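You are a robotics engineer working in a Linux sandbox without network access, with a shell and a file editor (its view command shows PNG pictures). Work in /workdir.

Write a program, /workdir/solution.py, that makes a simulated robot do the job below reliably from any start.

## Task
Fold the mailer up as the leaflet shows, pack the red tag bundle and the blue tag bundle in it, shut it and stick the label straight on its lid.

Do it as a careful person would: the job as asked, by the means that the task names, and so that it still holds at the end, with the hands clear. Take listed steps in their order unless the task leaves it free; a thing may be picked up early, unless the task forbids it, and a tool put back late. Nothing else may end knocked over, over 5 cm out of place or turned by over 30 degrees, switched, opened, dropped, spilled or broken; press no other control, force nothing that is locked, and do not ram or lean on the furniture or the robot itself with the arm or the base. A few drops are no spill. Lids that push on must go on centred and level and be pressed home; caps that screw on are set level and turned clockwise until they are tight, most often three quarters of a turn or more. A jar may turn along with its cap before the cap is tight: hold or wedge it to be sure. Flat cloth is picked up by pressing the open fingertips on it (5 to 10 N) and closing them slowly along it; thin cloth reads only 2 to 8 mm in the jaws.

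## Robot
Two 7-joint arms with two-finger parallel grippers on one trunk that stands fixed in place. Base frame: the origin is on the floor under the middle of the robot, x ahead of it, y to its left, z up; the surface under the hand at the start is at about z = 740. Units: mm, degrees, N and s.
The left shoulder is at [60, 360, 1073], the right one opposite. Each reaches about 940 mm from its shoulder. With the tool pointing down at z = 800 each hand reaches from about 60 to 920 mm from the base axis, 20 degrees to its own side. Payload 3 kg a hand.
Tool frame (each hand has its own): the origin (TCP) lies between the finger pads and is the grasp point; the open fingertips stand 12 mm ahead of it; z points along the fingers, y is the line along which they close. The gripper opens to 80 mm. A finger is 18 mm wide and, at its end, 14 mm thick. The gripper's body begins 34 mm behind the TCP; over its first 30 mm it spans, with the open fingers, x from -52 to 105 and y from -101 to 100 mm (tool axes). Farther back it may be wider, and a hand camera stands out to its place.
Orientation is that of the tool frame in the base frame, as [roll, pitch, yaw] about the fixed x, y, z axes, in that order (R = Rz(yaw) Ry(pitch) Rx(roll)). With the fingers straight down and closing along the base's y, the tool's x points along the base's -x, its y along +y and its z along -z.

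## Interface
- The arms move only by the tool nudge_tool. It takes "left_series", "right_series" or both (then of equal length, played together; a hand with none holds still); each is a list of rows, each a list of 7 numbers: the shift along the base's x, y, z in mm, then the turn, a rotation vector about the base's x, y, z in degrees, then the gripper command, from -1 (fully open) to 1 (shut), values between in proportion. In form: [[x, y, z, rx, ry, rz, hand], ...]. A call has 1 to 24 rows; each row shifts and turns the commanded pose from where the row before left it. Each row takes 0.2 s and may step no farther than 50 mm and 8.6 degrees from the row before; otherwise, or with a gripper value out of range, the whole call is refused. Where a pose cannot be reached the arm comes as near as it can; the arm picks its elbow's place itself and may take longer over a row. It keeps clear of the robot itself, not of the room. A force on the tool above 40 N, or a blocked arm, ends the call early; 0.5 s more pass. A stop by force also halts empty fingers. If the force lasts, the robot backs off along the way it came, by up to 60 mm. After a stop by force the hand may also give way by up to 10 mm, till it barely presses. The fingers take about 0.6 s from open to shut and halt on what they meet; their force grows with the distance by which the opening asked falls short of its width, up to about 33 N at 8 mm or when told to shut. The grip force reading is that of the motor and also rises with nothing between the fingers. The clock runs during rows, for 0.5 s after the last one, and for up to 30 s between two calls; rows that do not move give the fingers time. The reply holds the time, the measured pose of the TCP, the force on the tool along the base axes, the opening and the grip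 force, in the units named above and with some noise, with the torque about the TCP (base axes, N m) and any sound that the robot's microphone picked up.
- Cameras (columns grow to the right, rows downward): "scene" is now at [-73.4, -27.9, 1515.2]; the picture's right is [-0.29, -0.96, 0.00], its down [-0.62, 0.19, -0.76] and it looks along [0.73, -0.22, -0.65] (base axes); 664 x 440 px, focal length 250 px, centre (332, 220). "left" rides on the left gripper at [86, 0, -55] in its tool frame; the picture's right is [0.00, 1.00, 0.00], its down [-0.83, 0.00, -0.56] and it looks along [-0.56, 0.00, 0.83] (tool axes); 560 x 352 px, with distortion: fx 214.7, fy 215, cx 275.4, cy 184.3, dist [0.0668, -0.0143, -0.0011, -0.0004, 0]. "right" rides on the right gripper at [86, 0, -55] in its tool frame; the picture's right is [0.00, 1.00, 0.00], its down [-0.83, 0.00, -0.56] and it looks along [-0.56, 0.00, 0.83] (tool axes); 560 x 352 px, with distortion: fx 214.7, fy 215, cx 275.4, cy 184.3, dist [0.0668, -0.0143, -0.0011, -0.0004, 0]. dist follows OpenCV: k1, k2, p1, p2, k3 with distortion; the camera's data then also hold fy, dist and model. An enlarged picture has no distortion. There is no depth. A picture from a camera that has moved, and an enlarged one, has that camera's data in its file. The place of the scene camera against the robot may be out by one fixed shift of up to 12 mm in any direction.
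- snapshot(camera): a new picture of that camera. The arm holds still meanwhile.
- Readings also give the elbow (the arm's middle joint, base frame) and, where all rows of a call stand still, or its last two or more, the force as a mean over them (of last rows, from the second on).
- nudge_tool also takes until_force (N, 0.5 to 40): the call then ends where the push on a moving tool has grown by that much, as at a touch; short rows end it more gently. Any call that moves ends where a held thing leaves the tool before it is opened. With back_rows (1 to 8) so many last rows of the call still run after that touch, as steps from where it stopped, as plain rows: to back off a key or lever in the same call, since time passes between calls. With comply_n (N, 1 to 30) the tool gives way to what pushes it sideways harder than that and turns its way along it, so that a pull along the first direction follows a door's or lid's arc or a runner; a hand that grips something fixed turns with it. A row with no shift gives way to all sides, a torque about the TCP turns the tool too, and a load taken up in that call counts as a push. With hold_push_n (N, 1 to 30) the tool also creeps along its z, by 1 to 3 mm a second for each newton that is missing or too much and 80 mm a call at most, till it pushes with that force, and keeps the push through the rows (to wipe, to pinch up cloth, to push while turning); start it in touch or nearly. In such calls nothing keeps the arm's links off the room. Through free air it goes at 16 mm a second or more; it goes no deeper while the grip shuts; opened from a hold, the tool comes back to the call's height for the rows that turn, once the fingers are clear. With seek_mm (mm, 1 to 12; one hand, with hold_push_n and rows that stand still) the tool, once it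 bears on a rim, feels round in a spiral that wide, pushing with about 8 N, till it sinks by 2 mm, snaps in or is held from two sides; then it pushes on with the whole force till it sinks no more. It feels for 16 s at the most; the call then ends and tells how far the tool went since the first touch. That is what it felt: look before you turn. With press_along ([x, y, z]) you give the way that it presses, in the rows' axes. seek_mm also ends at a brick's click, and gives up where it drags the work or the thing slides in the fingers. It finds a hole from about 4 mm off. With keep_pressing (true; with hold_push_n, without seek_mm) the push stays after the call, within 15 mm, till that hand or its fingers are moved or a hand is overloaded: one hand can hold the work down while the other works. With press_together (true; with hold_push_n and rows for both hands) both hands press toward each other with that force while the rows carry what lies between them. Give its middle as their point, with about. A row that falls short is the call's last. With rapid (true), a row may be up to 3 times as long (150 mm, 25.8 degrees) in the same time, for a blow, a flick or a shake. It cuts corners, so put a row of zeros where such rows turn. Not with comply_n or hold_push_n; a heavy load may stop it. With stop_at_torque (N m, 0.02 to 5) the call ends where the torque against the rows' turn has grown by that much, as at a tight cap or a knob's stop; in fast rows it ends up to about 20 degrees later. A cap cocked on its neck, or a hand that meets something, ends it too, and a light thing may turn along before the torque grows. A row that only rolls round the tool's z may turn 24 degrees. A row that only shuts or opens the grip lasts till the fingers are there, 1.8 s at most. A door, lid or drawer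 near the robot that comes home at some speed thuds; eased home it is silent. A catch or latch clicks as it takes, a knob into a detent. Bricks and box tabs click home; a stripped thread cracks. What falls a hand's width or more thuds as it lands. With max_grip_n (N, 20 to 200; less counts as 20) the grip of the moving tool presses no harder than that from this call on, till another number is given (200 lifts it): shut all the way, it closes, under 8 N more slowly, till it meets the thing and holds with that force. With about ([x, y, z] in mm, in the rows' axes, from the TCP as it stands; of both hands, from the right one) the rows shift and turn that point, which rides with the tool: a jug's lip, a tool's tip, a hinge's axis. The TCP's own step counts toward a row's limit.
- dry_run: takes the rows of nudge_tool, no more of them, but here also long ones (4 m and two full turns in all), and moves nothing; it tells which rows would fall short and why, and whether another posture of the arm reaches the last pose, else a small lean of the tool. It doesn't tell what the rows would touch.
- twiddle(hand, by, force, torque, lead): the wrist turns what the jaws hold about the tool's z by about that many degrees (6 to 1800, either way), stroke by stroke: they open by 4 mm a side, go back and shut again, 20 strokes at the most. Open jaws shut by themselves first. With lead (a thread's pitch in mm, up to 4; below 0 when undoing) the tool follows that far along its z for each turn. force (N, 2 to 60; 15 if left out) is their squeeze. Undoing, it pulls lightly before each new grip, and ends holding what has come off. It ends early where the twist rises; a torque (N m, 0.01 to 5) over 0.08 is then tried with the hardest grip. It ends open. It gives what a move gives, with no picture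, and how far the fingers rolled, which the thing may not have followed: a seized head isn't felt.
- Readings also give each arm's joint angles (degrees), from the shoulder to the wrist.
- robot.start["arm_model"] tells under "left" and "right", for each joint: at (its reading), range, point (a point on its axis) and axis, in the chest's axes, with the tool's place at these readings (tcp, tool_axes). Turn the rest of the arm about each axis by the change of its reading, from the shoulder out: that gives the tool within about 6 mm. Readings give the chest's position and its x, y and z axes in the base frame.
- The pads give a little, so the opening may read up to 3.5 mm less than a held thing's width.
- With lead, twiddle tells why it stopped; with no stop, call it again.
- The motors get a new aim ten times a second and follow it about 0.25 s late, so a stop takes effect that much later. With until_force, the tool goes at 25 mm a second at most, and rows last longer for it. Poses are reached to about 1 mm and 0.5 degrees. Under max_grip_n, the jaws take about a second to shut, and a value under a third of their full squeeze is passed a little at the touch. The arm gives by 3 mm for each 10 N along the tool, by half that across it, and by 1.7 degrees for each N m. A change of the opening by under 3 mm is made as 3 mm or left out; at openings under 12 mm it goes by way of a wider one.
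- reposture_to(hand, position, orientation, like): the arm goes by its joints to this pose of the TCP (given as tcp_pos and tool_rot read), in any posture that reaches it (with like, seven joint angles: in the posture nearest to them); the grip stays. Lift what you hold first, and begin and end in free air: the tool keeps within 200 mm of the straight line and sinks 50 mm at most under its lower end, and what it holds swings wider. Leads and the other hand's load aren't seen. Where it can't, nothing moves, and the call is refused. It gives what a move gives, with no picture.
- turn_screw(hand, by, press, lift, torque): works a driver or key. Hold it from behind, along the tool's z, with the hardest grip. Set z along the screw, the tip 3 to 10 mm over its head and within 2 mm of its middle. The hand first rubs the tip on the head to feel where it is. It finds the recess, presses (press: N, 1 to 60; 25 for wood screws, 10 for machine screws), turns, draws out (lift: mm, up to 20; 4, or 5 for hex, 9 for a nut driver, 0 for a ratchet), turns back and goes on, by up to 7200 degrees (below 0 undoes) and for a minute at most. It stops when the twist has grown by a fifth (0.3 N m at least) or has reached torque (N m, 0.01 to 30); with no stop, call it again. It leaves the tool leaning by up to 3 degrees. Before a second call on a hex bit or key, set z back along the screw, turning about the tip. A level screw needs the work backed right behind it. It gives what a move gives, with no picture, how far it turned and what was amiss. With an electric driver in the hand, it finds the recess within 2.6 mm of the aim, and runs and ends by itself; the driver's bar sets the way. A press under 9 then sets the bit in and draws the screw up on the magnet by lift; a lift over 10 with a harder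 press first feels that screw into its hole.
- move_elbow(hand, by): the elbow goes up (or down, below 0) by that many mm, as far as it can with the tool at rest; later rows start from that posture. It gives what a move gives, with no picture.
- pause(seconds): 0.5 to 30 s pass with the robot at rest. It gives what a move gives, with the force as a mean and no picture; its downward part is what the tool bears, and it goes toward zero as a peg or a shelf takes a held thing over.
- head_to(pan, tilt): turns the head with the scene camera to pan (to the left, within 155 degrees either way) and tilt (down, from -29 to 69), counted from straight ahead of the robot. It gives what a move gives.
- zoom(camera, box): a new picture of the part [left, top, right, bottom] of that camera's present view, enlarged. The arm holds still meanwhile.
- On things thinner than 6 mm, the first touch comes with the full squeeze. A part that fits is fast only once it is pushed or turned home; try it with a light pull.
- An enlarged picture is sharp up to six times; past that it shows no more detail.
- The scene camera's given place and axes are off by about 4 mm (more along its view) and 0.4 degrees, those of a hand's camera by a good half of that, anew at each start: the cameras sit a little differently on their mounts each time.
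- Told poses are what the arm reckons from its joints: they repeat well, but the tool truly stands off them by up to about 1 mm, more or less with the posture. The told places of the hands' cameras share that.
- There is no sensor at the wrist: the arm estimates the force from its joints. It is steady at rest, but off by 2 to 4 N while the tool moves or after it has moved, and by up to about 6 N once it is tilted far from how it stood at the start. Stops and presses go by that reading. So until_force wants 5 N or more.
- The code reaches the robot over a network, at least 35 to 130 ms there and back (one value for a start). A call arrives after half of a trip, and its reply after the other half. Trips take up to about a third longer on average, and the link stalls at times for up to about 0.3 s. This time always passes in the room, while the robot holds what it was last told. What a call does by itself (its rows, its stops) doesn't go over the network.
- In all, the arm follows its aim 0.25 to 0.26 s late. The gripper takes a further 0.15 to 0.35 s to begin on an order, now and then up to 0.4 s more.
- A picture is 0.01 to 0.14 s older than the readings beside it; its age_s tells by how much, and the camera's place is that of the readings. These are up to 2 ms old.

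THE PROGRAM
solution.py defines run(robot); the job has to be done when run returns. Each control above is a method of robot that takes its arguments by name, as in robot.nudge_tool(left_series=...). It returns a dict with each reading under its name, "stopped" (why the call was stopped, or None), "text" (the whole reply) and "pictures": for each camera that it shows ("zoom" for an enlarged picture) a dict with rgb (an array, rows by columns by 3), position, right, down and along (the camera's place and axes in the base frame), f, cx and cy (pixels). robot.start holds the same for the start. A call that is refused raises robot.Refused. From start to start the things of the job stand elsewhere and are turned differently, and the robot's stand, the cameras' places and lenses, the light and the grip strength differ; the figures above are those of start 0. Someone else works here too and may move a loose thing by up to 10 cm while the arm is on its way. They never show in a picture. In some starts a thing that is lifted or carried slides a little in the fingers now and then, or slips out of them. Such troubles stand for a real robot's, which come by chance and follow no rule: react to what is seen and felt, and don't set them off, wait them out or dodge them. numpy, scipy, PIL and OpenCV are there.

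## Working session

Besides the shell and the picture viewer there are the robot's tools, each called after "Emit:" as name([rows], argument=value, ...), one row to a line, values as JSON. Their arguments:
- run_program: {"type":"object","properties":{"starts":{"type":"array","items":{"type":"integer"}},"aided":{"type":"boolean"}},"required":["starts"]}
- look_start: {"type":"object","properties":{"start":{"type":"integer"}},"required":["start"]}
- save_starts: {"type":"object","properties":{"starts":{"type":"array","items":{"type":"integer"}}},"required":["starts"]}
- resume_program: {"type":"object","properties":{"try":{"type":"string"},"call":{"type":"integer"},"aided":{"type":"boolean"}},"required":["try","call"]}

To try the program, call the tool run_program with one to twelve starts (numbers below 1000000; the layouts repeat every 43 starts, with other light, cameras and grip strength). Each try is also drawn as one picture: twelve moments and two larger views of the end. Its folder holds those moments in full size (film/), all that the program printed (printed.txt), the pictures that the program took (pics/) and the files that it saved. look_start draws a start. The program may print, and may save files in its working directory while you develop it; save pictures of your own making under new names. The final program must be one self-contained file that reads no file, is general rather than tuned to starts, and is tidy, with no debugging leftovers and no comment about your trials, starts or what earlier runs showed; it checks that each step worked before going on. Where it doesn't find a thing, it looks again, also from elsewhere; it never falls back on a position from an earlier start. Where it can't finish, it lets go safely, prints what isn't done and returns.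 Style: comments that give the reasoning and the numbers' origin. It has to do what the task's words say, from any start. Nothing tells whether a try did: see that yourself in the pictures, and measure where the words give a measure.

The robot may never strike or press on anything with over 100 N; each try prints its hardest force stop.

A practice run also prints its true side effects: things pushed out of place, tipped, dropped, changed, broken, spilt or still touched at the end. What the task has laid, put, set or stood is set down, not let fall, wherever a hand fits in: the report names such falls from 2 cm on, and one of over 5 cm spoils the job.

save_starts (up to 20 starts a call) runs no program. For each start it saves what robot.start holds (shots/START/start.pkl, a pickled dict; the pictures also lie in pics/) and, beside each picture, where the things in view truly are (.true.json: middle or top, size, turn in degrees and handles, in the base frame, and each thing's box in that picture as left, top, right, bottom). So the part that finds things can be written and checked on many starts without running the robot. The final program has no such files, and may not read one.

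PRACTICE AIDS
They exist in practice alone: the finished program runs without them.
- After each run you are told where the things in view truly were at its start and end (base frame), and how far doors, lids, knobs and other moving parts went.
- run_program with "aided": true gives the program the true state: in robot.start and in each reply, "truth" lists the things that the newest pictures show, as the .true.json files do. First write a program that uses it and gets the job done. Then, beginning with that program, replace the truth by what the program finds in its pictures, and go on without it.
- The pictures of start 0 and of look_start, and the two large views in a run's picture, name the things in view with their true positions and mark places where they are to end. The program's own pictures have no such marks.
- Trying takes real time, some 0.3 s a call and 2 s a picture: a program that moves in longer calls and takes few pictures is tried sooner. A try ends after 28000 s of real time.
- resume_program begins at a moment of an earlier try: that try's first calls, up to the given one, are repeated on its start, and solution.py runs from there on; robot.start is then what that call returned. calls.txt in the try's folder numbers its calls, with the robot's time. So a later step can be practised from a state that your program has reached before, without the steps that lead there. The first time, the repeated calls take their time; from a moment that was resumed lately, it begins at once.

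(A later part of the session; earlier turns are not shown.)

```bash
cd /workdir; wc -l src/*.py; cat src/a_geometry.py src/b_card.py
```

```text
   76 src/a_geometry.py
  100 src/b_card.py
  272 src/c_vision.py
  242 src/d_robot.py
  729 src/e_job.py
  237 src/f_finish.py
 1656 total
import contextlib
import math

import cv2
import numpy as np
from scipy import ndimage, optimize
from scipy.spatial.transform import Rotation

TABLE = 740.0       # height of the table top in the base frame
TOP_THICKNESS = 30.0
X, Y, Z = np.eye(3)


class Trouble(Exception):
    """A step did not work; the message says what was seen or felt."""


# ------------------------------------------------------------------ geometry

def cos(deg):
    return np.cos(np.radians(deg))


def sin(deg):
    return np.sin(np.radians(deg))


def wrap(deg, period=360):
    return (deg + period / 2) % period - period / 2


def heading(deg):
    return np.array([cos(deg), sin(deg), 0.0])


def turn(axis, deg):
    return Rotation.from_rotvec(np.asarray(axis) * np.radians(deg) / np.linalg.norm(axis)).as_matrix()


def steps(start, end, most):
    """Even steps of at most `most`, without the start and with the end."""
    return np.linspace(start, end, max(1, math.ceil(abs(end - start) / most - 1e-6)) + 1)[1:]


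class Frame:
    """A place on the table. Calling it turns its own coordinates (z above the table) into base ones."""

    def __init__(self, x, y, yaw):
        self.x, self.y, self.yaw = float(x), float(y), float(yaw)
        self.origin = np.array([x, y, TABLE])
        self.axes = np.array([heading(yaw), heading(yaw + 90), Z]).T

    def __call__(self, x, y, z=0.0):
        return self.origin + self.way(x, y, z)

    def way(self, x, y, z=0.0):
        return self.axes @ np.array([x, y, z], float)

    def to_base(self, points):
        return self.origin + points @ self.axes.T

    def to_own(self, points):
        return (points - self.origin) @ self.axes

    def toward(self, other, share):
        x, y, _ = self.origin + (other.origin - self.origin) * share
        return Frame(x, y, self.yaw + wrap(other.yaw - self.yaw) * share)

    def gap(self, other, radius=100):
        """How far a point that far from the middle moves, at most, between the two places."""
        return np.linalg.norm(other.origin - self.origin) + radius * abs(np.radians(wrap(other.yaw - self.yaw)))

    def __str__(self):
        return f'({self.x:.1f}, {self.y:.1f}) turned {wrap(self.yaw):.1f}'


# ------------------------------------------------------------------ the mailer's shape
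# Own axes: origin in the middle of the floor panel, x to the right, y toward the lid.
# All sizes are measured on top views of the flat blank.

HALF_CARD = 1.25    # half the card's thickness; creases lie this high above the table
DEPTH = 54.0        # from the middle to the front and back creases
WIDTH = 88.3        # from the middle to the side creases
WALL = 57.0         # height of the walls
LID = 104.6         # from the lid's crease to the tuck flap's
RIM = WALL + HALF_CARD


def oblong(x0, x1, y0, y1):
    return [(x0, y0), (x1, y0), (x1, y1), (x0, y1)]


def list_panels():
    """name: (parent, a point on the crease, the axis it folds up about, outline in the flat blank)."""
    ear = [(85, 57.5), (131.5, 57.5), (135.5, 61), (135.5, 94), (111, 108), (85, 109.5)]
    wing = [(77, 114), (88, 115.5), (100, 124), (111, 138), (125.5, 158), (125.5, 192.5), (77, 210)]
    tuck = [(-72.5, 215.6), (72.5, 215.6), (72.5, 252), (58, 267), (-58, 267), (-72.5, 252)]
    panels = {'floor': (None, (0, 0), X, oblong(-WIDTH, WIDTH, -DEPTH, DEPTH)),
              'front': ('floor', (0, -DEPTH), -X, oblong(-85, 85, -111, -DEPTH)),
              'back': ('floor', (0, DEPTH), X, oblong(-85, 85, DEPTH, 111)),
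              'lid': ('back', (0, 111), X, oblong(-77.5, 77.5, 111, 215.6)),
              'tuck': ('lid', (0, 215.6), X, tuck)}
    for side, s in (('right', 1), ('left', -1)):
        for name, parent, x, outline in (
                ('front ear', 'front', 85, [(x, -y) for x, y in ear]),
                ('back ear', 'back', 85, ear),
                ('wing', 'lid', 77, wing),
                ('outer', 'floor', WIDTH, oblong(WIDTH, 145.3, -55.7, 55.7)),
                ('top', side + ' outer', 145.3, oblong(145.3, 152, -52, 52)),
                ('inner', side + ' top', 152, [(152, -52), (209, -49), (209, 49), (152, 52)])):
            panels[f'{side} {name}'] = (parent, (s * x, 0), -s * Y, [(s * u, v) for u, v in outline])
    return panels


PANELS = list_panels()


def panel_poses(folds):
    """One 4 x 4 matrix for each panel, from the flat blank to the mailer folded by these angles."""
    poses = {None: np.eye(4)}
    for name, (parent, point, axis, _) in PANELS.items():
        poses[name] = poses[parent]
        if folds.get(name):
            crease, fold = np.array([*point, HALF_CARD]), np.eye(4)
            fold[:3, :3] = turn(axis, folds[name])
            fold[:3, 3] = crease - fold[:3, :3] @ crease
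            poses[name] = poses[parent] @ fold
    return np.array([poses[name] for name in PANELS])


class Shape:
    """Flat faces and points along their borders, each riding on one part (a panel) of a thing."""

    def __init__(self, outlines, heights, poses):
        self.poses, self.faces = poses, []
        border, inside = [], []
        for part, outline in enumerate(np.array(o, float) for o in outlines):
            for z in heights:
                self.faces.append((part, np.c_[outline, np.full(len(outline), z)]))
                for a, b in zip(outline, np.roll(outline, -1, 0)):
                    count = max(1, int(np.linalg.norm(b - a) / 5))
                    along = (b - a) / np.linalg.norm(b - a)
                    border += [(part, *(a + (b - a) * (k + .5) / count), z, *along, 0) for k in range(count)]
            low, high = outline.min(0) + 5, outline.max(0) - 5
            inside += [(part, x, y, max(heights))
                       for x in np.linspace(low[0], high[0], int((high - low)[0] / 20) + 2)
                       for y in np.linspace(low[1], high[1], int((high - low)[1] / 20) + 2)
                       if cv2.pointPolygonTest(outline.astype(np.float32), (x, y), True) > 3]
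        self.border, self.inside = np.array(border), np.array(inside)

    def place(self, rows, frame, folds):
        """Base coordinates of rows of (part, x, y, z)."""
        poses = self.poses(folds)[rows[:, 0].astype(int)]
        return frame.to_base(np.einsum('nij,nj->ni', poses[:, :3, :3], rows[:, 1:4]) + poses[:, :3, 3])

    def polygons(self, frame, folds):
        poses = self.poses(folds)
        return [frame.to_base(face @ poses[part, :3, :3].T + poses[part, :3, 3]) for part, face in self.faces]


MAILER = Shape([panel[3] for panel in PANELS.values()], (0, 2 * HALF_CARD), panel_poses)


def level_pose(folds):
    """Pose of a level face at the height folds['z']."""
    pose = np.eye(4)
    pose[2, 3] = folds['z']
    return pose[None]


BUNDLE = Shape([oblong(-46, 46, -19.5, 19.5)], (0,), level_pose)    # the top tag
LABEL = Shape([oblong(-30, 30, -42.5, 42.5)], (0,), level_pose)     # its text reads upright from -y
BUNDLE_HEIGHT = 17.0
FEEDER_HEIGHT = 75.0
```

```bash
cd /workdir; cat src/c_vision.py
```

```text
# ------------------------------------------------------------------ seeing

class View:
    """A picture, its camera and what its colours say."""

    def __init__(self, data, mount=np.zeros(6)):
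        self.data, self.mount = data, mount
        self.height, self.width = data['rgb'].shape[:2]
        self.rgb = cv2.GaussianBlur(data['rgb'].astype(np.float32), (0, 0), .7)
        r, g, b = np.moveaxis(self.rgb + 6, 2, 0)      # the 6 quiets the grain in dark places
        # Log ratios to green do not change with the light's strength. Typical (red, blue): table (-0.33, -0.27),
        # card (0.2, -0.33), red tags (1.1, 0.1), blue tags (-0.4, 0.42), paper (0.02, -0.03).
        red, blue = np.log(r / g), np.log(b / g)
        self.value = self.rgb.max(2)
        green = (red < -.12) & (blue < 0) & (self.value > 30)
        if green.mean() > .02:      # the well-lit part of the table tells the camera's colour cast
            green &= g >= np.median(g[green])
            red, blue = red - np.median(red[green]) - .33, blue - np.median(blue[green]) - .27
        self.table = (red < -.09) & (blue < -.07) & (blue > -.57) & (self.value > 15)
        self.green = self.table & (red + blue < -.3)      # the room's walls are a paler green
        self.card = (red > .02) & (red < .7) & (blue < -.16) & (self.value > 25)
        self.red = (red > .55) & (blue > -.2)
        self.blue = (blue > .24) & (red < -.05) & (self.value > 45)
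        self.paper = (abs(red - .04) < .18) & (abs(blue) < .15) & (self.value > 85)
        self.warmth = r - g
        # In a hand's picture the fingers, which mirror the table's green, reach up to row 241.
        self.clear = np.ones_like(self.table)
        self.clear[238:] = data.get('dist') is None

    def camera(self, mount=None):
        """Place and axes of the camera, set right by `mount`: a shift and a turn (degrees) in its own axes."""
        mount = self.mount if mount is None else mount
        axes = np.array([self.data[k] for k in ('right', 'down', 'along')], float)
        return (self.data['position'] + mount[:3] @ axes,
                Rotation.from_rotvec(np.radians(mount[3:])).as_matrix() @ axes)

    def project(self, points, mount=None):
        """Pixels of base points; those behind or far beside the camera land well outside the picture."""
        place, axes = self.camera(mount)
        x, y, z = np.moveaxis((points - place) @ axes.T, -1, 0)
        x, y = x / np.maximum(z, 1), y / np.maximum(z, 1)
        if self.data.get('dist') is not None:
            k1, k2, p1, p2, k3 = self.data['dist']
            r2 = np.minimum(x * x + y * y, 3)
            scale = 1 + r2 * (k1 + r2 * (k2 + r2 * k3))
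            cx, cy = np.clip(x, -2, 2), np.clip(y, -2, 2)
            x, y = (x * scale + 2 * p1 * cx * cy + p2 * (r2 + 2 * cx * cx),
                    y * scale + 2 * p2 * cx * cy + p1 * (r2 + 2 * cy * cy))
        f = self.data['f']
        return np.stack([self.data['cx'] + f * x, self.data['cy'] + self.data.get('fy', f) * y], -1)

    @staticmethod
    def sample(image, pixels):
        return ndimage.map_coordinates(image.astype(np.float32), [pixels[..., 1], pixels[..., 0]], order=1)

    def cover(self, polygons):
        """The pixels that these faces cover."""
        mask = np.zeros((self.height, self.width), np.uint8)
        for polygon in polygons:
            rim = np.concatenate([np.linspace(a, b, 4, endpoint=False) for a, b in zip(polygon, np.roll(polygon, -1, 0))])
            cv2.fillPoly(mask, [np.round(np.clip(self.project(rim), -2e4, 2e4) * 16).astype(np.int32)], 1, shift=4)
        return mask

    def from_above(self, image, z=0.0):
        """The image as it lies on the level z above the table, on the grid MAP."""
        return self.sample(image, self.project(MAP + Z * z))


CELL = 3.0          # mm; about one pixel of the scene camera on the table
MAP = np.stack([*np.meshgrid(np.arange(150, 1100, CELL), np.arange(-750, 700, CELL), indexing='ij')], -1)
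MAP = np.dstack([MAP, np.full(MAP.shape[:2], TABLE)])


def search(view, score, shape, folds, guess, reach, swing):
    """The place within `reach` mm and `swing` degrees of the guess where the shape covers most of `score`."""
    points = shape.place(shape.inside, Frame(0, 0, 0), folds) - Z * TABLE
    while reach > 3:
        shifts = np.linspace(-reach, reach, 2 * int(np.clip(reach / 22, 4, 20)) + 1)
        shifts = np.array([(guess.x + x, guess.y + y, TABLE) for x in shifts for y in shifts])
        turns = np.linspace(-swing, swing, 2 * int(np.clip(swing / 10, 3, 18)) + 1)
        means = np.array([view.sample(score, view.project(
            shifts[:, None] + points @ Frame(0, 0, guess.yaw + a).axes.T)).mean(1) for a in turns])
        # Near-equal places are averaged, because the points keep off the border and so leave some play.
        a, k = np.unravel_index(means.argmax(), means.shape)
        close = np.argwhere(means >= means.max() - .002)
        close = close[(abs(close[:, 0] - a) <= 2) & (np.linalg.norm(shifts[close[:, 1]] - shifts[k], axis=1) < 25)]
        guess = Frame(*shifts[close[:, 1], :2].mean(0), guess.yaw + turns[close[:, 0]].mean())
        reach, swing = 1.2 * (shifts[1, 1] - shifts[0, 1]), 1.2 * (turns[1] - turns[0])
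    return guess, means.max()


def match_border(view, shape, frame, folds, colours, reach):
    """Pair the shape's outline in the picture with steps from the thing's colour to its ground's.

    Gives the border rows that found a step within `reach` pixels, the step's pixel and the way across it.
    """
    thing, ground, contrast = colours(view)
    rows = shape.border
    pixels = view.project(shape.place(rows, frame, folds))
    along = view.project(shape.place(np.c_[rows[:, 0], rows[:, 1:4] + rows[:, 4:]], frame, folds)) - pixels
    across = along[:, ::-1] * (1, -1) / np.maximum(np.linalg.norm(along, axis=1), 1e-6)[:, None]
    cover = view.cover(shape.polygons(frame, folds))
    ahead, behind = view.sample(cover, pixels + 1.6 * across), view.sample(cover, pixels - 1.6 * across)
    across *= np.sign(behind - ahead)[:, None]
    keep = (abs(ahead - behind) > .6) & (abs(pixels - (view.width / 2, view.height / 2)) <
                                         (view.width / 2 - 6, view.height / 2 - 6)).all(1)
    rows, pixels, across = rows[keep], pixels[keep], across[keep]
    offsets = np.arange(-reach - 5, reach + 5.1, .5)
    line = pixels[:, None] + offsets[:, None] * across[:, None]
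    thing, ground, contrast = (view.sample(image, line) for image in (thing, ground, contrast))
    # At each offset: the thing 2 to 5 pixels inward, its ground as far outward, and the level midway between.
    count = len(offsets) - 20
    inward = lambda a: np.mean([a[:, k:k + count] for k in range(0, 7, 2)], 0)
    outward = lambda a: np.mean([a[:, k:k + count] for k in range(14, 21, 2)], 0)
    level = contrast[:, 10:-10] - (inward(contrast) + outward(contrast)) / 2
    good = (inward(thing) > .6) & (outward(ground) > .6)
    crossing = good[:, :-1] & (level[:, :-1] > 0) & (level[:, 1:] <= 0)
    offsets = offsets[10:-11] + .5 * level[:, :-1] / np.maximum(level[:, :-1] - level[:, 1:], 1e-6)
    nearest = np.where(crossing, abs(offsets), np.inf).argmin(1)
    offsets, found = offsets[np.arange(len(rows)), nearest], crossing.any(1)
    return rows[found], (pixels + offsets[:, None] * across)[found], across[found]


def card_on_table(view):
    return view.card, view.table, view.warmth


class Fit:
    """A shape laid on its outline in some views.

    `loose` gives, for each fold to be measured along with the place, how many degrees its guess may be off.
    With `mounts` (one camera name for each view) those cameras' mounting errors are solved for too.
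    """

    def __init__(self, views, shape, frame, folds=None, loose=None, colours=card_on_table,
                 reaches=(12, 6, 3, 2), mounts=()):
        folds, loose, names = folds or {}, loose or {}, sorted(set(mounts))
        start = np.array([frame.x, frame.y, frame.yaw, *(folds[k] for k in loose), *np.zeros(6 * len(names))])
        # A hand camera is said to be off by about 2 mm and 0.25 degrees.
        spread = np.array([30, 30, 15, *loose.values(), *[2, 2, 3, .25, .25, .25] * len(names)])

        def unpack(state):
            self.frame = Frame(*state[:3])
            self.folds = {**folds, **dict(zip(loose, state[3:]))}
            self.mounts = dict(zip(names, state[3 + len(loose):].reshape(-1, 6)))
            for view, name in zip(views, mounts):
                view.mount = self.mounts[name]

        def misses(state):
            unpack(state)
            return np.concatenate([
                ((view.project(shape.place(rows, self.frame, self.folds)) - pixels) * across).sum(1)
                for view, (rows, pixels, across) in zip(views, pairs)])

        state = start
        for reach in reaches:
            unpack(state)
            pairs = [match_border(view, shape, self.frame, self.folds, colours, reach) for view in views]
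            # Neighbouring points err alike, so each counts for less than its half pixel of scatter suggests.
            state = optimize.least_squares(
                lambda s: np.r_[misses(s) / 2, (s - start) / spread], state,
                loss='soft_l1', f_scale=reach / 8, x_scale=spread, max_nfev=12).x
        self.views, self.support = views, int((abs(misses(state)) < 1.2).sum())
        # The share of the thing's surface where the ground shows instead: near zero if the fit is right.
        # Faces that are seen within 10 degrees of edge-on tell nothing.
        inside = shape.place(shape.inside, self.frame, self.folds)
        normals = shape.place(shape.inside + (0, 0, 0, 1), self.frame, self.folds) - inside

        def bare(view):
            rays = inside - view.camera()[0]
            facing = abs((rays * normals).sum(1)) > sin(10) * np.linalg.norm(rays, axis=1)
            return (view.sample(colours(view)[1] & view.clear, view.project(inside)) * facing).mean()

        self.bare = max(map(bare, views))

    def merit(self):
        return self.support * (1 - 5 * self.bare)


def patches(mask):
    """(frame, length, width) of each patch of a mask on the grid MAP; the frame's x runs along the length."""
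    mask = cv2.morphologyEx(mask.astype(np.uint8), cv2.MORPH_CLOSE, np.ones((5, 5), np.uint8))   # closes over print
    mask = cv2.morphologyEx(mask, cv2.MORPH_OPEN, cv2.getStructuringElement(cv2.MORPH_ELLIPSE, (7, 7)))  # drops glints
    labels, count = ndimage.label(mask)
    for k in range(1, count + 1):
        (x, y), (a, b), yaw = cv2.minAreaRect(MAP[labels == k][:, :2].astype(np.float32))
        yield Frame(x, y, yaw + 90 * (b > a)), max(a, b) + CELL, min(a, b) + CELL


def see_edge(view):
    """x of the table's front edge, which runs square to the robot; None if too little of it shows."""
    green = view.from_above(view.green) > .5
    other = (view.from_above(np.ones_like(view.green)) > .5) & ~green
    # Every place votes that has 24 mm of green beyond it and as much of something else before it.
    begins = np.all([np.roll(green, -k, 0) & np.roll(other, k + 1, 0) for k in range(8)], 0)
    votes = (begins & (abs(MAP[..., 1]) < 550))[8:-8].sum(1)
    x = MAP[8:-8, 0, 0] - CELL / 2
    peak = np.convolve(votes, np.ones(5), 'same').argmax()
    near = abs(x - x[peak]) < 7
    if votes[near].sum() < 80:
        return None
    # From in front, the green begins at the foot of the top's front face.
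    x, place = np.average(x[near], weights=votes[near]), view.camera()[0]
    return x + max(x - place[0], 0) * TOP_THICKNESS / (place[2] - TABLE)


def see_leaflet(view, edge):
    """x of the nearest point of the leaflet, the one white patch much larger than the label; or infinity."""
    before_robot = (MAP[..., 0] > edge + 100) & (abs(MAP[..., 1]) < 320)
    labels, count = ndimage.label(ndimage.binary_opening((view.from_above(view.paper) > .5) & before_robot, np.ones((3, 3))))
    return min([np.inf, *(MAP[labels == k][:, 0].min() for k in range(1, count + 1)
                          if (labels == k).sum() * CELL ** 2 > 12000)])


def see_bundles(view, colour, edge):
    """Frames of the patches on the table that have a bundle's colour and size, the likeliest first."""
    found = [(abs(length - 92) + abs(width - 39), frame) for frame, length, width
             in patches(view.from_above(getattr(view, colour), BUNDLE_HEIGHT) > .5)
             if 60 < length < 112 and 25 < width < 56 and frame.x > edge - 20]
    return [fit_bundle(view, colour, frame).frame for _, frame in sorted(found, key=lambda f: f[0])]


def fit_bundle(view, colour, frame):
    mask = getattr(view, colour)
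    channel = view.rgb[..., 0 if colour == 'red' else 2]
    return Fit([view], BUNDLE, frame, {'z': BUNDLE_HEIGHT}, None,
               lambda v: (mask, ~mask, channel - v.rgb[..., 1]), (12, 6, 3))


def see_packed(view, colour, box):
    """Where from left to right that colour lies in the box; None unless it covers a third of a bundle's top."""
    grid = np.array([(x, y, BUNDLE_HEIGHT) for x in np.arange(-78, 79, CELL) for y in np.arange(-51, 52, CELL)])
    shows = view.sample(getattr(view, colour), view.project(box.to_base(grid))) > .5
    return grid[shows, 0].mean() if shows.sum() * CELL ** 2 > 1200 else None


def fit_label(view, frame, z):
    return Fit([view], LABEL, frame, {'z': z}, None,
               lambda v: (v.paper, ~v.paper, v.rgb.min(2)), (12, 8, 4, 2))


def see_label(view):
    """Frame of the label, with its free end toward -y; or None. It is the white patch on a near-black block."""
    value, table, paper = (view.from_above(image, FEEDER_HEIGHT) for image in (view.value, view.table, view.paper))
    best, most = None, .55
    for frame, length, width in patches(paper > .5):
        if not (62 < length < 112 and 45 < width < 100):       # the feeder's shiny peeling edge may widen it
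            continue
        near = np.linalg.norm(MAP[..., :2] - frame.origin[:2], axis=-1) < 110
        dark = (value[near] < .4 * np.median(value[near & (paper > .5)])) & (table[near] < .5)
        for yaw in range(-150, -29, 3):     # the feeder faces whoever works here
            guess = Frame(frame.x, frame.y, yaw)
            x, y, _ = guess.to_own(MAP[near]).T
            # The block's top shows beside the label's fixed half and beyond that end.
            top = (abs(x) < 54) & (abs(y - 42) < 45) & ((abs(x) > 33) | (y > 46))
            share = dark[top].mean() * (1 + paper[near][(abs(x) < 30) & (abs(y) < 42)].mean()) / 2
            if share > most:
                best, most = guess, share
    return best and fit_label(view, best, FEEDER_HEIGHT).frame


def see_blank(view, edge):
    """Fit of the flat blank, wherever it lies on the table; or None."""
    # The floor is as brown as the card, so what lies before the edge counts neither for nor against a place.
    rim = [(edge, y) for y in np.linspace(-900, 900, 25)] + [(1500, 900), (1500, -900)]
    top = view.cover([np.array([(x, y, TABLE) for x, y in rim])])
    score = view.card * top - view.table.astype(float)
    frame, share = search(view, score, MAILER, {}, Frame(edge + 190, -50, 0), 380, 180)
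    fit = Fit([view], MAILER, frame)
    return fit if share > .4 and fit.support > 120 and fit.bare < .04 else None
```

```bash
cd /workdir; cat src/d_robot.py
```

```text
# ------------------------------------------------------------------ moving

HANDS = ('left', 'right')
TIP = 12.4          # fingertips ahead of the TCP
PALM = 34.0         # the gripper's body behind the TCP
FINGER = 14.0       # a fingertip's thickness
ELBOW_ROOM = 420.0  # a wall may stand 570 mm to the side, and the elbow takes up 120 mm
SHOULDER = {'left': np.array([60, 360, 1073.]), 'right': np.array([60, -360, 1073.])}
# Joint angles that lead reposture_to into the wanted posture. The arms are mirror images, so one set serves
# both. All such sets come from the arm model, chosen to keep the joints off their limits.
AT_REST = (-12, -10, 0, 140, 0, 50, -12)
AT_TUCK = (21, 15, 2, 124, 38, 26, -82)
AT_ANCHOR = (-5, 46, 29, 105, 35, 40, -119)


class Pose:
    """Place of the TCP, the tool's axes as columns, and the opening in mm."""

    def __init__(self, place, axes, opening):
        self.place, self.axes, self.opening = np.asarray(place, float), axes, opening

    def shifted(self, shift):
        return Pose(self.place + shift, self.axes, self.opening)

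    def raised(self, height):
        return self.shifted(Z * height)

    def backed(self, distance):
        return self.shifted(-self.axes[:, 2] * distance)

    def opened(self, opening):
        return Pose(self.place, self.axes, opening)

    def turned(self, point, axis, deg):
        rotation = turn(axis, deg)
        return Pose(point + rotation @ (self.place - point), rotation @ self.axes, self.opening)


def tool_axes(pointing, camera):
    """The fingers point along `pointing`, and the hand's camera stands out toward `camera`."""
    z = pointing / np.linalg.norm(pointing)
    x = camera - z * (camera @ z)
    x /= np.linalg.norm(x)
    return np.column_stack([x, np.cross(z, x), z])


def downward(camera, toward=X, lean=0.0):
    """Tool axes pointing down, with the wrist leaning by `lean` degrees `toward` a level direction."""
    return turn(np.cross(Z, toward), lean) @ tool_axes(-Z, camera)


def at_rest(hand, height):
    """Beside the place where the mailer is folded."""
    return Pose((470, 470 if hand == 'left' else -370, TABLE + height), downward(-X), 80)


def stretch(hand, pose):
    """Shoulder to wrist, from the arm model: the wrist is 207 behind the TCP and 88 aside; 719 is full stretch."""
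    wrist = pose.backed(207).place - SHOULDER[hand]
    along = wrist @ pose.axes[:, 2]
    return np.hypot(along, np.sqrt(wrist @ wrist - along ** 2) - 88)


class Section:
    """An upright plane across a crease, in which a hand folds: u runs along `way`, h up from `origin`.

    The jaws close in that plane. `roll` leans the wrist toward +u, `pitch` toward the camera's side.
    """

    def __init__(self, origin, way, camera):
        self.origin, self.way, self.camera = origin, way, camera

    def pose(self, u, h, roll, opening, across=0.0, ahead=0.0, pitch=0.0):
        """The point of the tool `across` toward +u and `ahead` of the TCP comes to (u, h)."""
        rolled = turn(np.cross(Z, self.way), roll)
        place = self.origin + self.way * u + Z * h - rolled @ (self.way * across - Z * ahead)
        return Pose(place, rolled @ downward(self.camera, self.camera, pitch), opening)

    def arc(self, radius, fold, *rest, **options):
        """The same for a point on a flap that lay toward -u and is folded up by `fold`."""
        return self.pose(-radius * cos(fold), HALF_CARD + radius * sin(fold), *rest, **options)


class Arms:
    """The robot's controls, with poses in place of rows."""

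    def __init__(self, robot):
        self.robot, self.reply, self.heard = robot, robot.start, ''
        self.aim = {hand: self.pose(hand) for hand in HANDS}
        self.model = robot.start.get('arm_model')
        self.mounts = {camera: np.zeros(6) for camera in (*HANDS, 'scene')}

    def pose(self, hand):
        axes = Rotation.from_euler('xyz', self.reply[hand + '_tool_rot'], degrees=True).as_matrix()
        return Pose(self.reply[hand + '_tcp_pos'], axes, self.opening(hand))

    def opening(self, hand):
        return self.reply[hand + '_gripper_width']

    def force(self, hand):
        return np.array(self.reply[hand + '_wrist_force'])

    def sync(self, *hands):
        """Rows count from the robot's own aim, which drifts from ours; at rest in free air it is the pose."""
        for hand in hands:
            self.aim[hand] = self.pose(hand).opened(self.aim[hand].opening)

    def call(self, control, **arguments):
        self.reply = getattr(self.robot, control)(**arguments)
        self.heard += ''.join(line for line in self.reply['text'].splitlines() if 'heard' in line)
        return self.reply

    def split(self, ways, step, swing):
        """For each hand, its aim and the poses from there on, all hands in step."""
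        series = {hand: [self.aim[hand]] for hand in ways}
        for k in range(max(map(len, ways.values()))):
            legs = {hand: (series[hand][-1], way[min(k, len(way) - 1)]) for hand, way in ways.items()}
            count = max(1, *(math.ceil(max(np.linalg.norm(row[:3]) / step, np.linalg.norm(row[3:6]) / swing) - 1e-6)
                             for row in (self.row(*leg) for leg in legs.values())))
            for hand, (a, b) in legs.items():
                row = np.array(self.row(a, b))
                series[hand] += [Pose(a.place + row[:3] * t,
                                      Rotation.from_rotvec(np.radians(row[3:6]) * t).as_matrix() @ a.axes, b.opening)
                                 for t in np.arange(1, count + 1) / count]
        return series

    @staticmethod
    def row(a, b):
        rotation = np.degrees(Rotation.from_matrix(b.axes @ a.axes.T).as_rotvec())
        return [*map(float, b.place - a.place), *map(float, rotation), float(np.clip(1 - b.opening / 40, -1, 1))]

    def move(self, left=None, right=None, step=40.0, swing=8.0, **options):
        """Take one hand or both through a pose or a list of poses; `step` and `swing` limit each 0.2 s."""
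        ways = {hand: way if isinstance(way, list) else [way]
                for hand, way in zip(HANDS, (left, right)) if way is not None}
        jolts = 0
        for _ in range(8):
            series = self.split(ways, step, swing)
            for first in range(0, len(series[next(iter(ways))]) - 1, 24):
                part = {hand: poses[first:first + 25] for hand, poses in series.items()}
                reply = self.call('nudge_tool', **options, **{
                    hand + '_series': list(map(self.row, poses, poses[1:])) for hand, poses in part.items()})
                self.aim.update({hand: poses[-1] for hand, poses in part.items()})
                if reply['stopped'] or 'out of reach' in reply['text']:
                    break
            else:
                return
            # A stop takes the press off a hand that holds the work down, so that hand has to press anew.
            pressing = {hand: [self.aim[hand]] for hand in HANDS if hand not in ways
                        and np.linalg.norm(self.aim[hand].place - self.pose(hand).place) > 2.5}
            self.sync(*HANDS)
            # A flap that slides off both fingers counts as a lost load, and card that catches for a moment as
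            # an overload. Neither harms, so go on from the nearest row; the steps check their grips themselves.
            jolts += 'left the tool' not in reply['text']
            if jolts > 2 or not reply['stopped']:
                raise Trouble(f"the {' and '.join(ways)} hand stopped: {reply['stopped'] or 'out of reach'}")
            if 'blocked' in reply['stopped'] and reply['right_elbow'][1] < -ELBOW_ROOM:
                self.call('move_elbow', hand='right', by=40)        # raised, it comes in from the wall
            done = np.argmin(sum(np.linalg.norm([self.row(self.pose(hand), pose.opened(40)) for pose in poses], axis=1)
                                 for hand, poses in part.items()))
            ways = {hand: poses[first + done:] + poses[-1:] for hand, poses in series.items()} | pressing
        raise Trouble('the moves kept ending early')

    def go(self, hand, way, **options):
        self.move(**{hand: way}, **options)

    def grip(self, hand, opening, rows=4, **options):
        """Set the opening in place; the fingers take up to 0.6 s and start 0.15 to 0.75 s late."""
        self.go(hand, [self.aim[hand].opened(opening)] * rows, **options)

    def feel(self, hand, pose):
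        """Go straight toward a pose until the push has grown by 8 N, twice what the reading may be off."""
        poses = self.split({hand: [pose]}, max(5, np.linalg.norm(pose.place - self.aim[hand].place) / 24), 8)[hand]
        self.call('nudge_tool', until_force=8, **{hand + '_series': list(map(self.row, poses, poses[1:]))})
        self.sync(hand)

    def settle(self, hand, pose, **options):
        """Come to a pose in free air within a millimetre."""
        self.go(hand, [pose] * 2, **options)
        self.sync(hand)

    def swing_to(self, hand, pose, like):
        """Go by the joints, into the posture nearest to `like` (seven angles); if need be, by way of the rest."""
        if not (self.try_swing(hand, pose, like)
                or self.try_swing(hand, at_rest(hand, 460), AT_REST) and self.try_swing(hand, pose, like)):
            raise Trouble(f'the {hand} arm finds no way to its next place')

    def try_swing(self, hand, pose, like):
        # A swing that would dip by over 50 mm is refused, and one that ends higher dips less.
        orientation = Rotation.from_matrix(pose.axes).as_euler('xyz', degrees=True).tolist()
        for height in (0, 90, 200):
            try:
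                reply = self.call('reposture_to', hand=hand, position=pose.raised(height).place.tolist(),
                                  orientation=orientation, like=list(map(float, like)))
            except self.robot.Refused:
                continue
            self.sync(hand)
            if reply['stopped']:
                raise Trouble(f"the {hand} arm stopped: {reply['stopped']}")
            if height:
                self.go(hand, pose.opened(self.aim[hand].opening))
            return True
        return False

    def roomy_posture(self, hand, pose):
        """Joint angles for a pose that points outward, with all joints off their ends and the elbow in."""
        model = self.model[hand]
        low, high = np.array(model['range'], float).T
        room = max(ELBOW_ROOM, abs(pose.place[1]) - 40) - 50       # the elbow drifts out as the hand goes down
        low[5] = 10     # below this the hand folds against the forearm, and the wrist has to spin for the least move

        def misses(angles):
            tool = Pose(model['tcp'], np.transpose(model['tool_axes']), 0)
            for point, axis, angle in reversed(list(zip(model['point'], model['axis'], angles - model['at']))):
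                tool = tool.turned(np.array(point), axis, angle)
            elbow = Pose(model['point'][3], np.eye(3), 0)
            for k in (2, 1, 0):
                elbow = elbow.turned(np.array(model['point'][k]), model['axis'][k], angles[k] - model['at'][k])
            return np.r_[self.row(tool.shifted(self.reply['chest position']), pose)[:6],
                         15 / (np.minimum(angles - low, high - angles) + 3),
                         max(abs(elbow.place[1]) - room, 0) / 15]

        fits = [optimize.least_squares(misses, (-q3, 15, q3, 140, -100, 45, 20), bounds=(low, high), max_nfev=40)
                for q3 in (-20, 40)]
        return min(fits, key=lambda fit: fit.cost).x

    def wait(self, seconds):
        self.call('pause', seconds=seconds)

    def look(self, camera):
        return View(self.robot.snapshot(camera=camera)['pictures'][camera], self.mounts[camera])

    def zoom(self, view, centre, radius):
        """The scene camera's picture of that much round a point; `view` is a whole one from that camera."""
        middle = view.project(centre)
        half = min(radius * view.data['f'] / np.linalg.norm(centre - view.data['position']), view.width / 2 - 1)
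        half = half * np.array([1, view.height / view.width])
        middle = np.clip(middle, half, (view.width - 1, view.height - 1) - half)
        box = [int(v) for v in (*(middle - half), *(middle + half))]
        return View(self.robot.zoom(camera='scene', box=box)['pictures']['zoom'])
```

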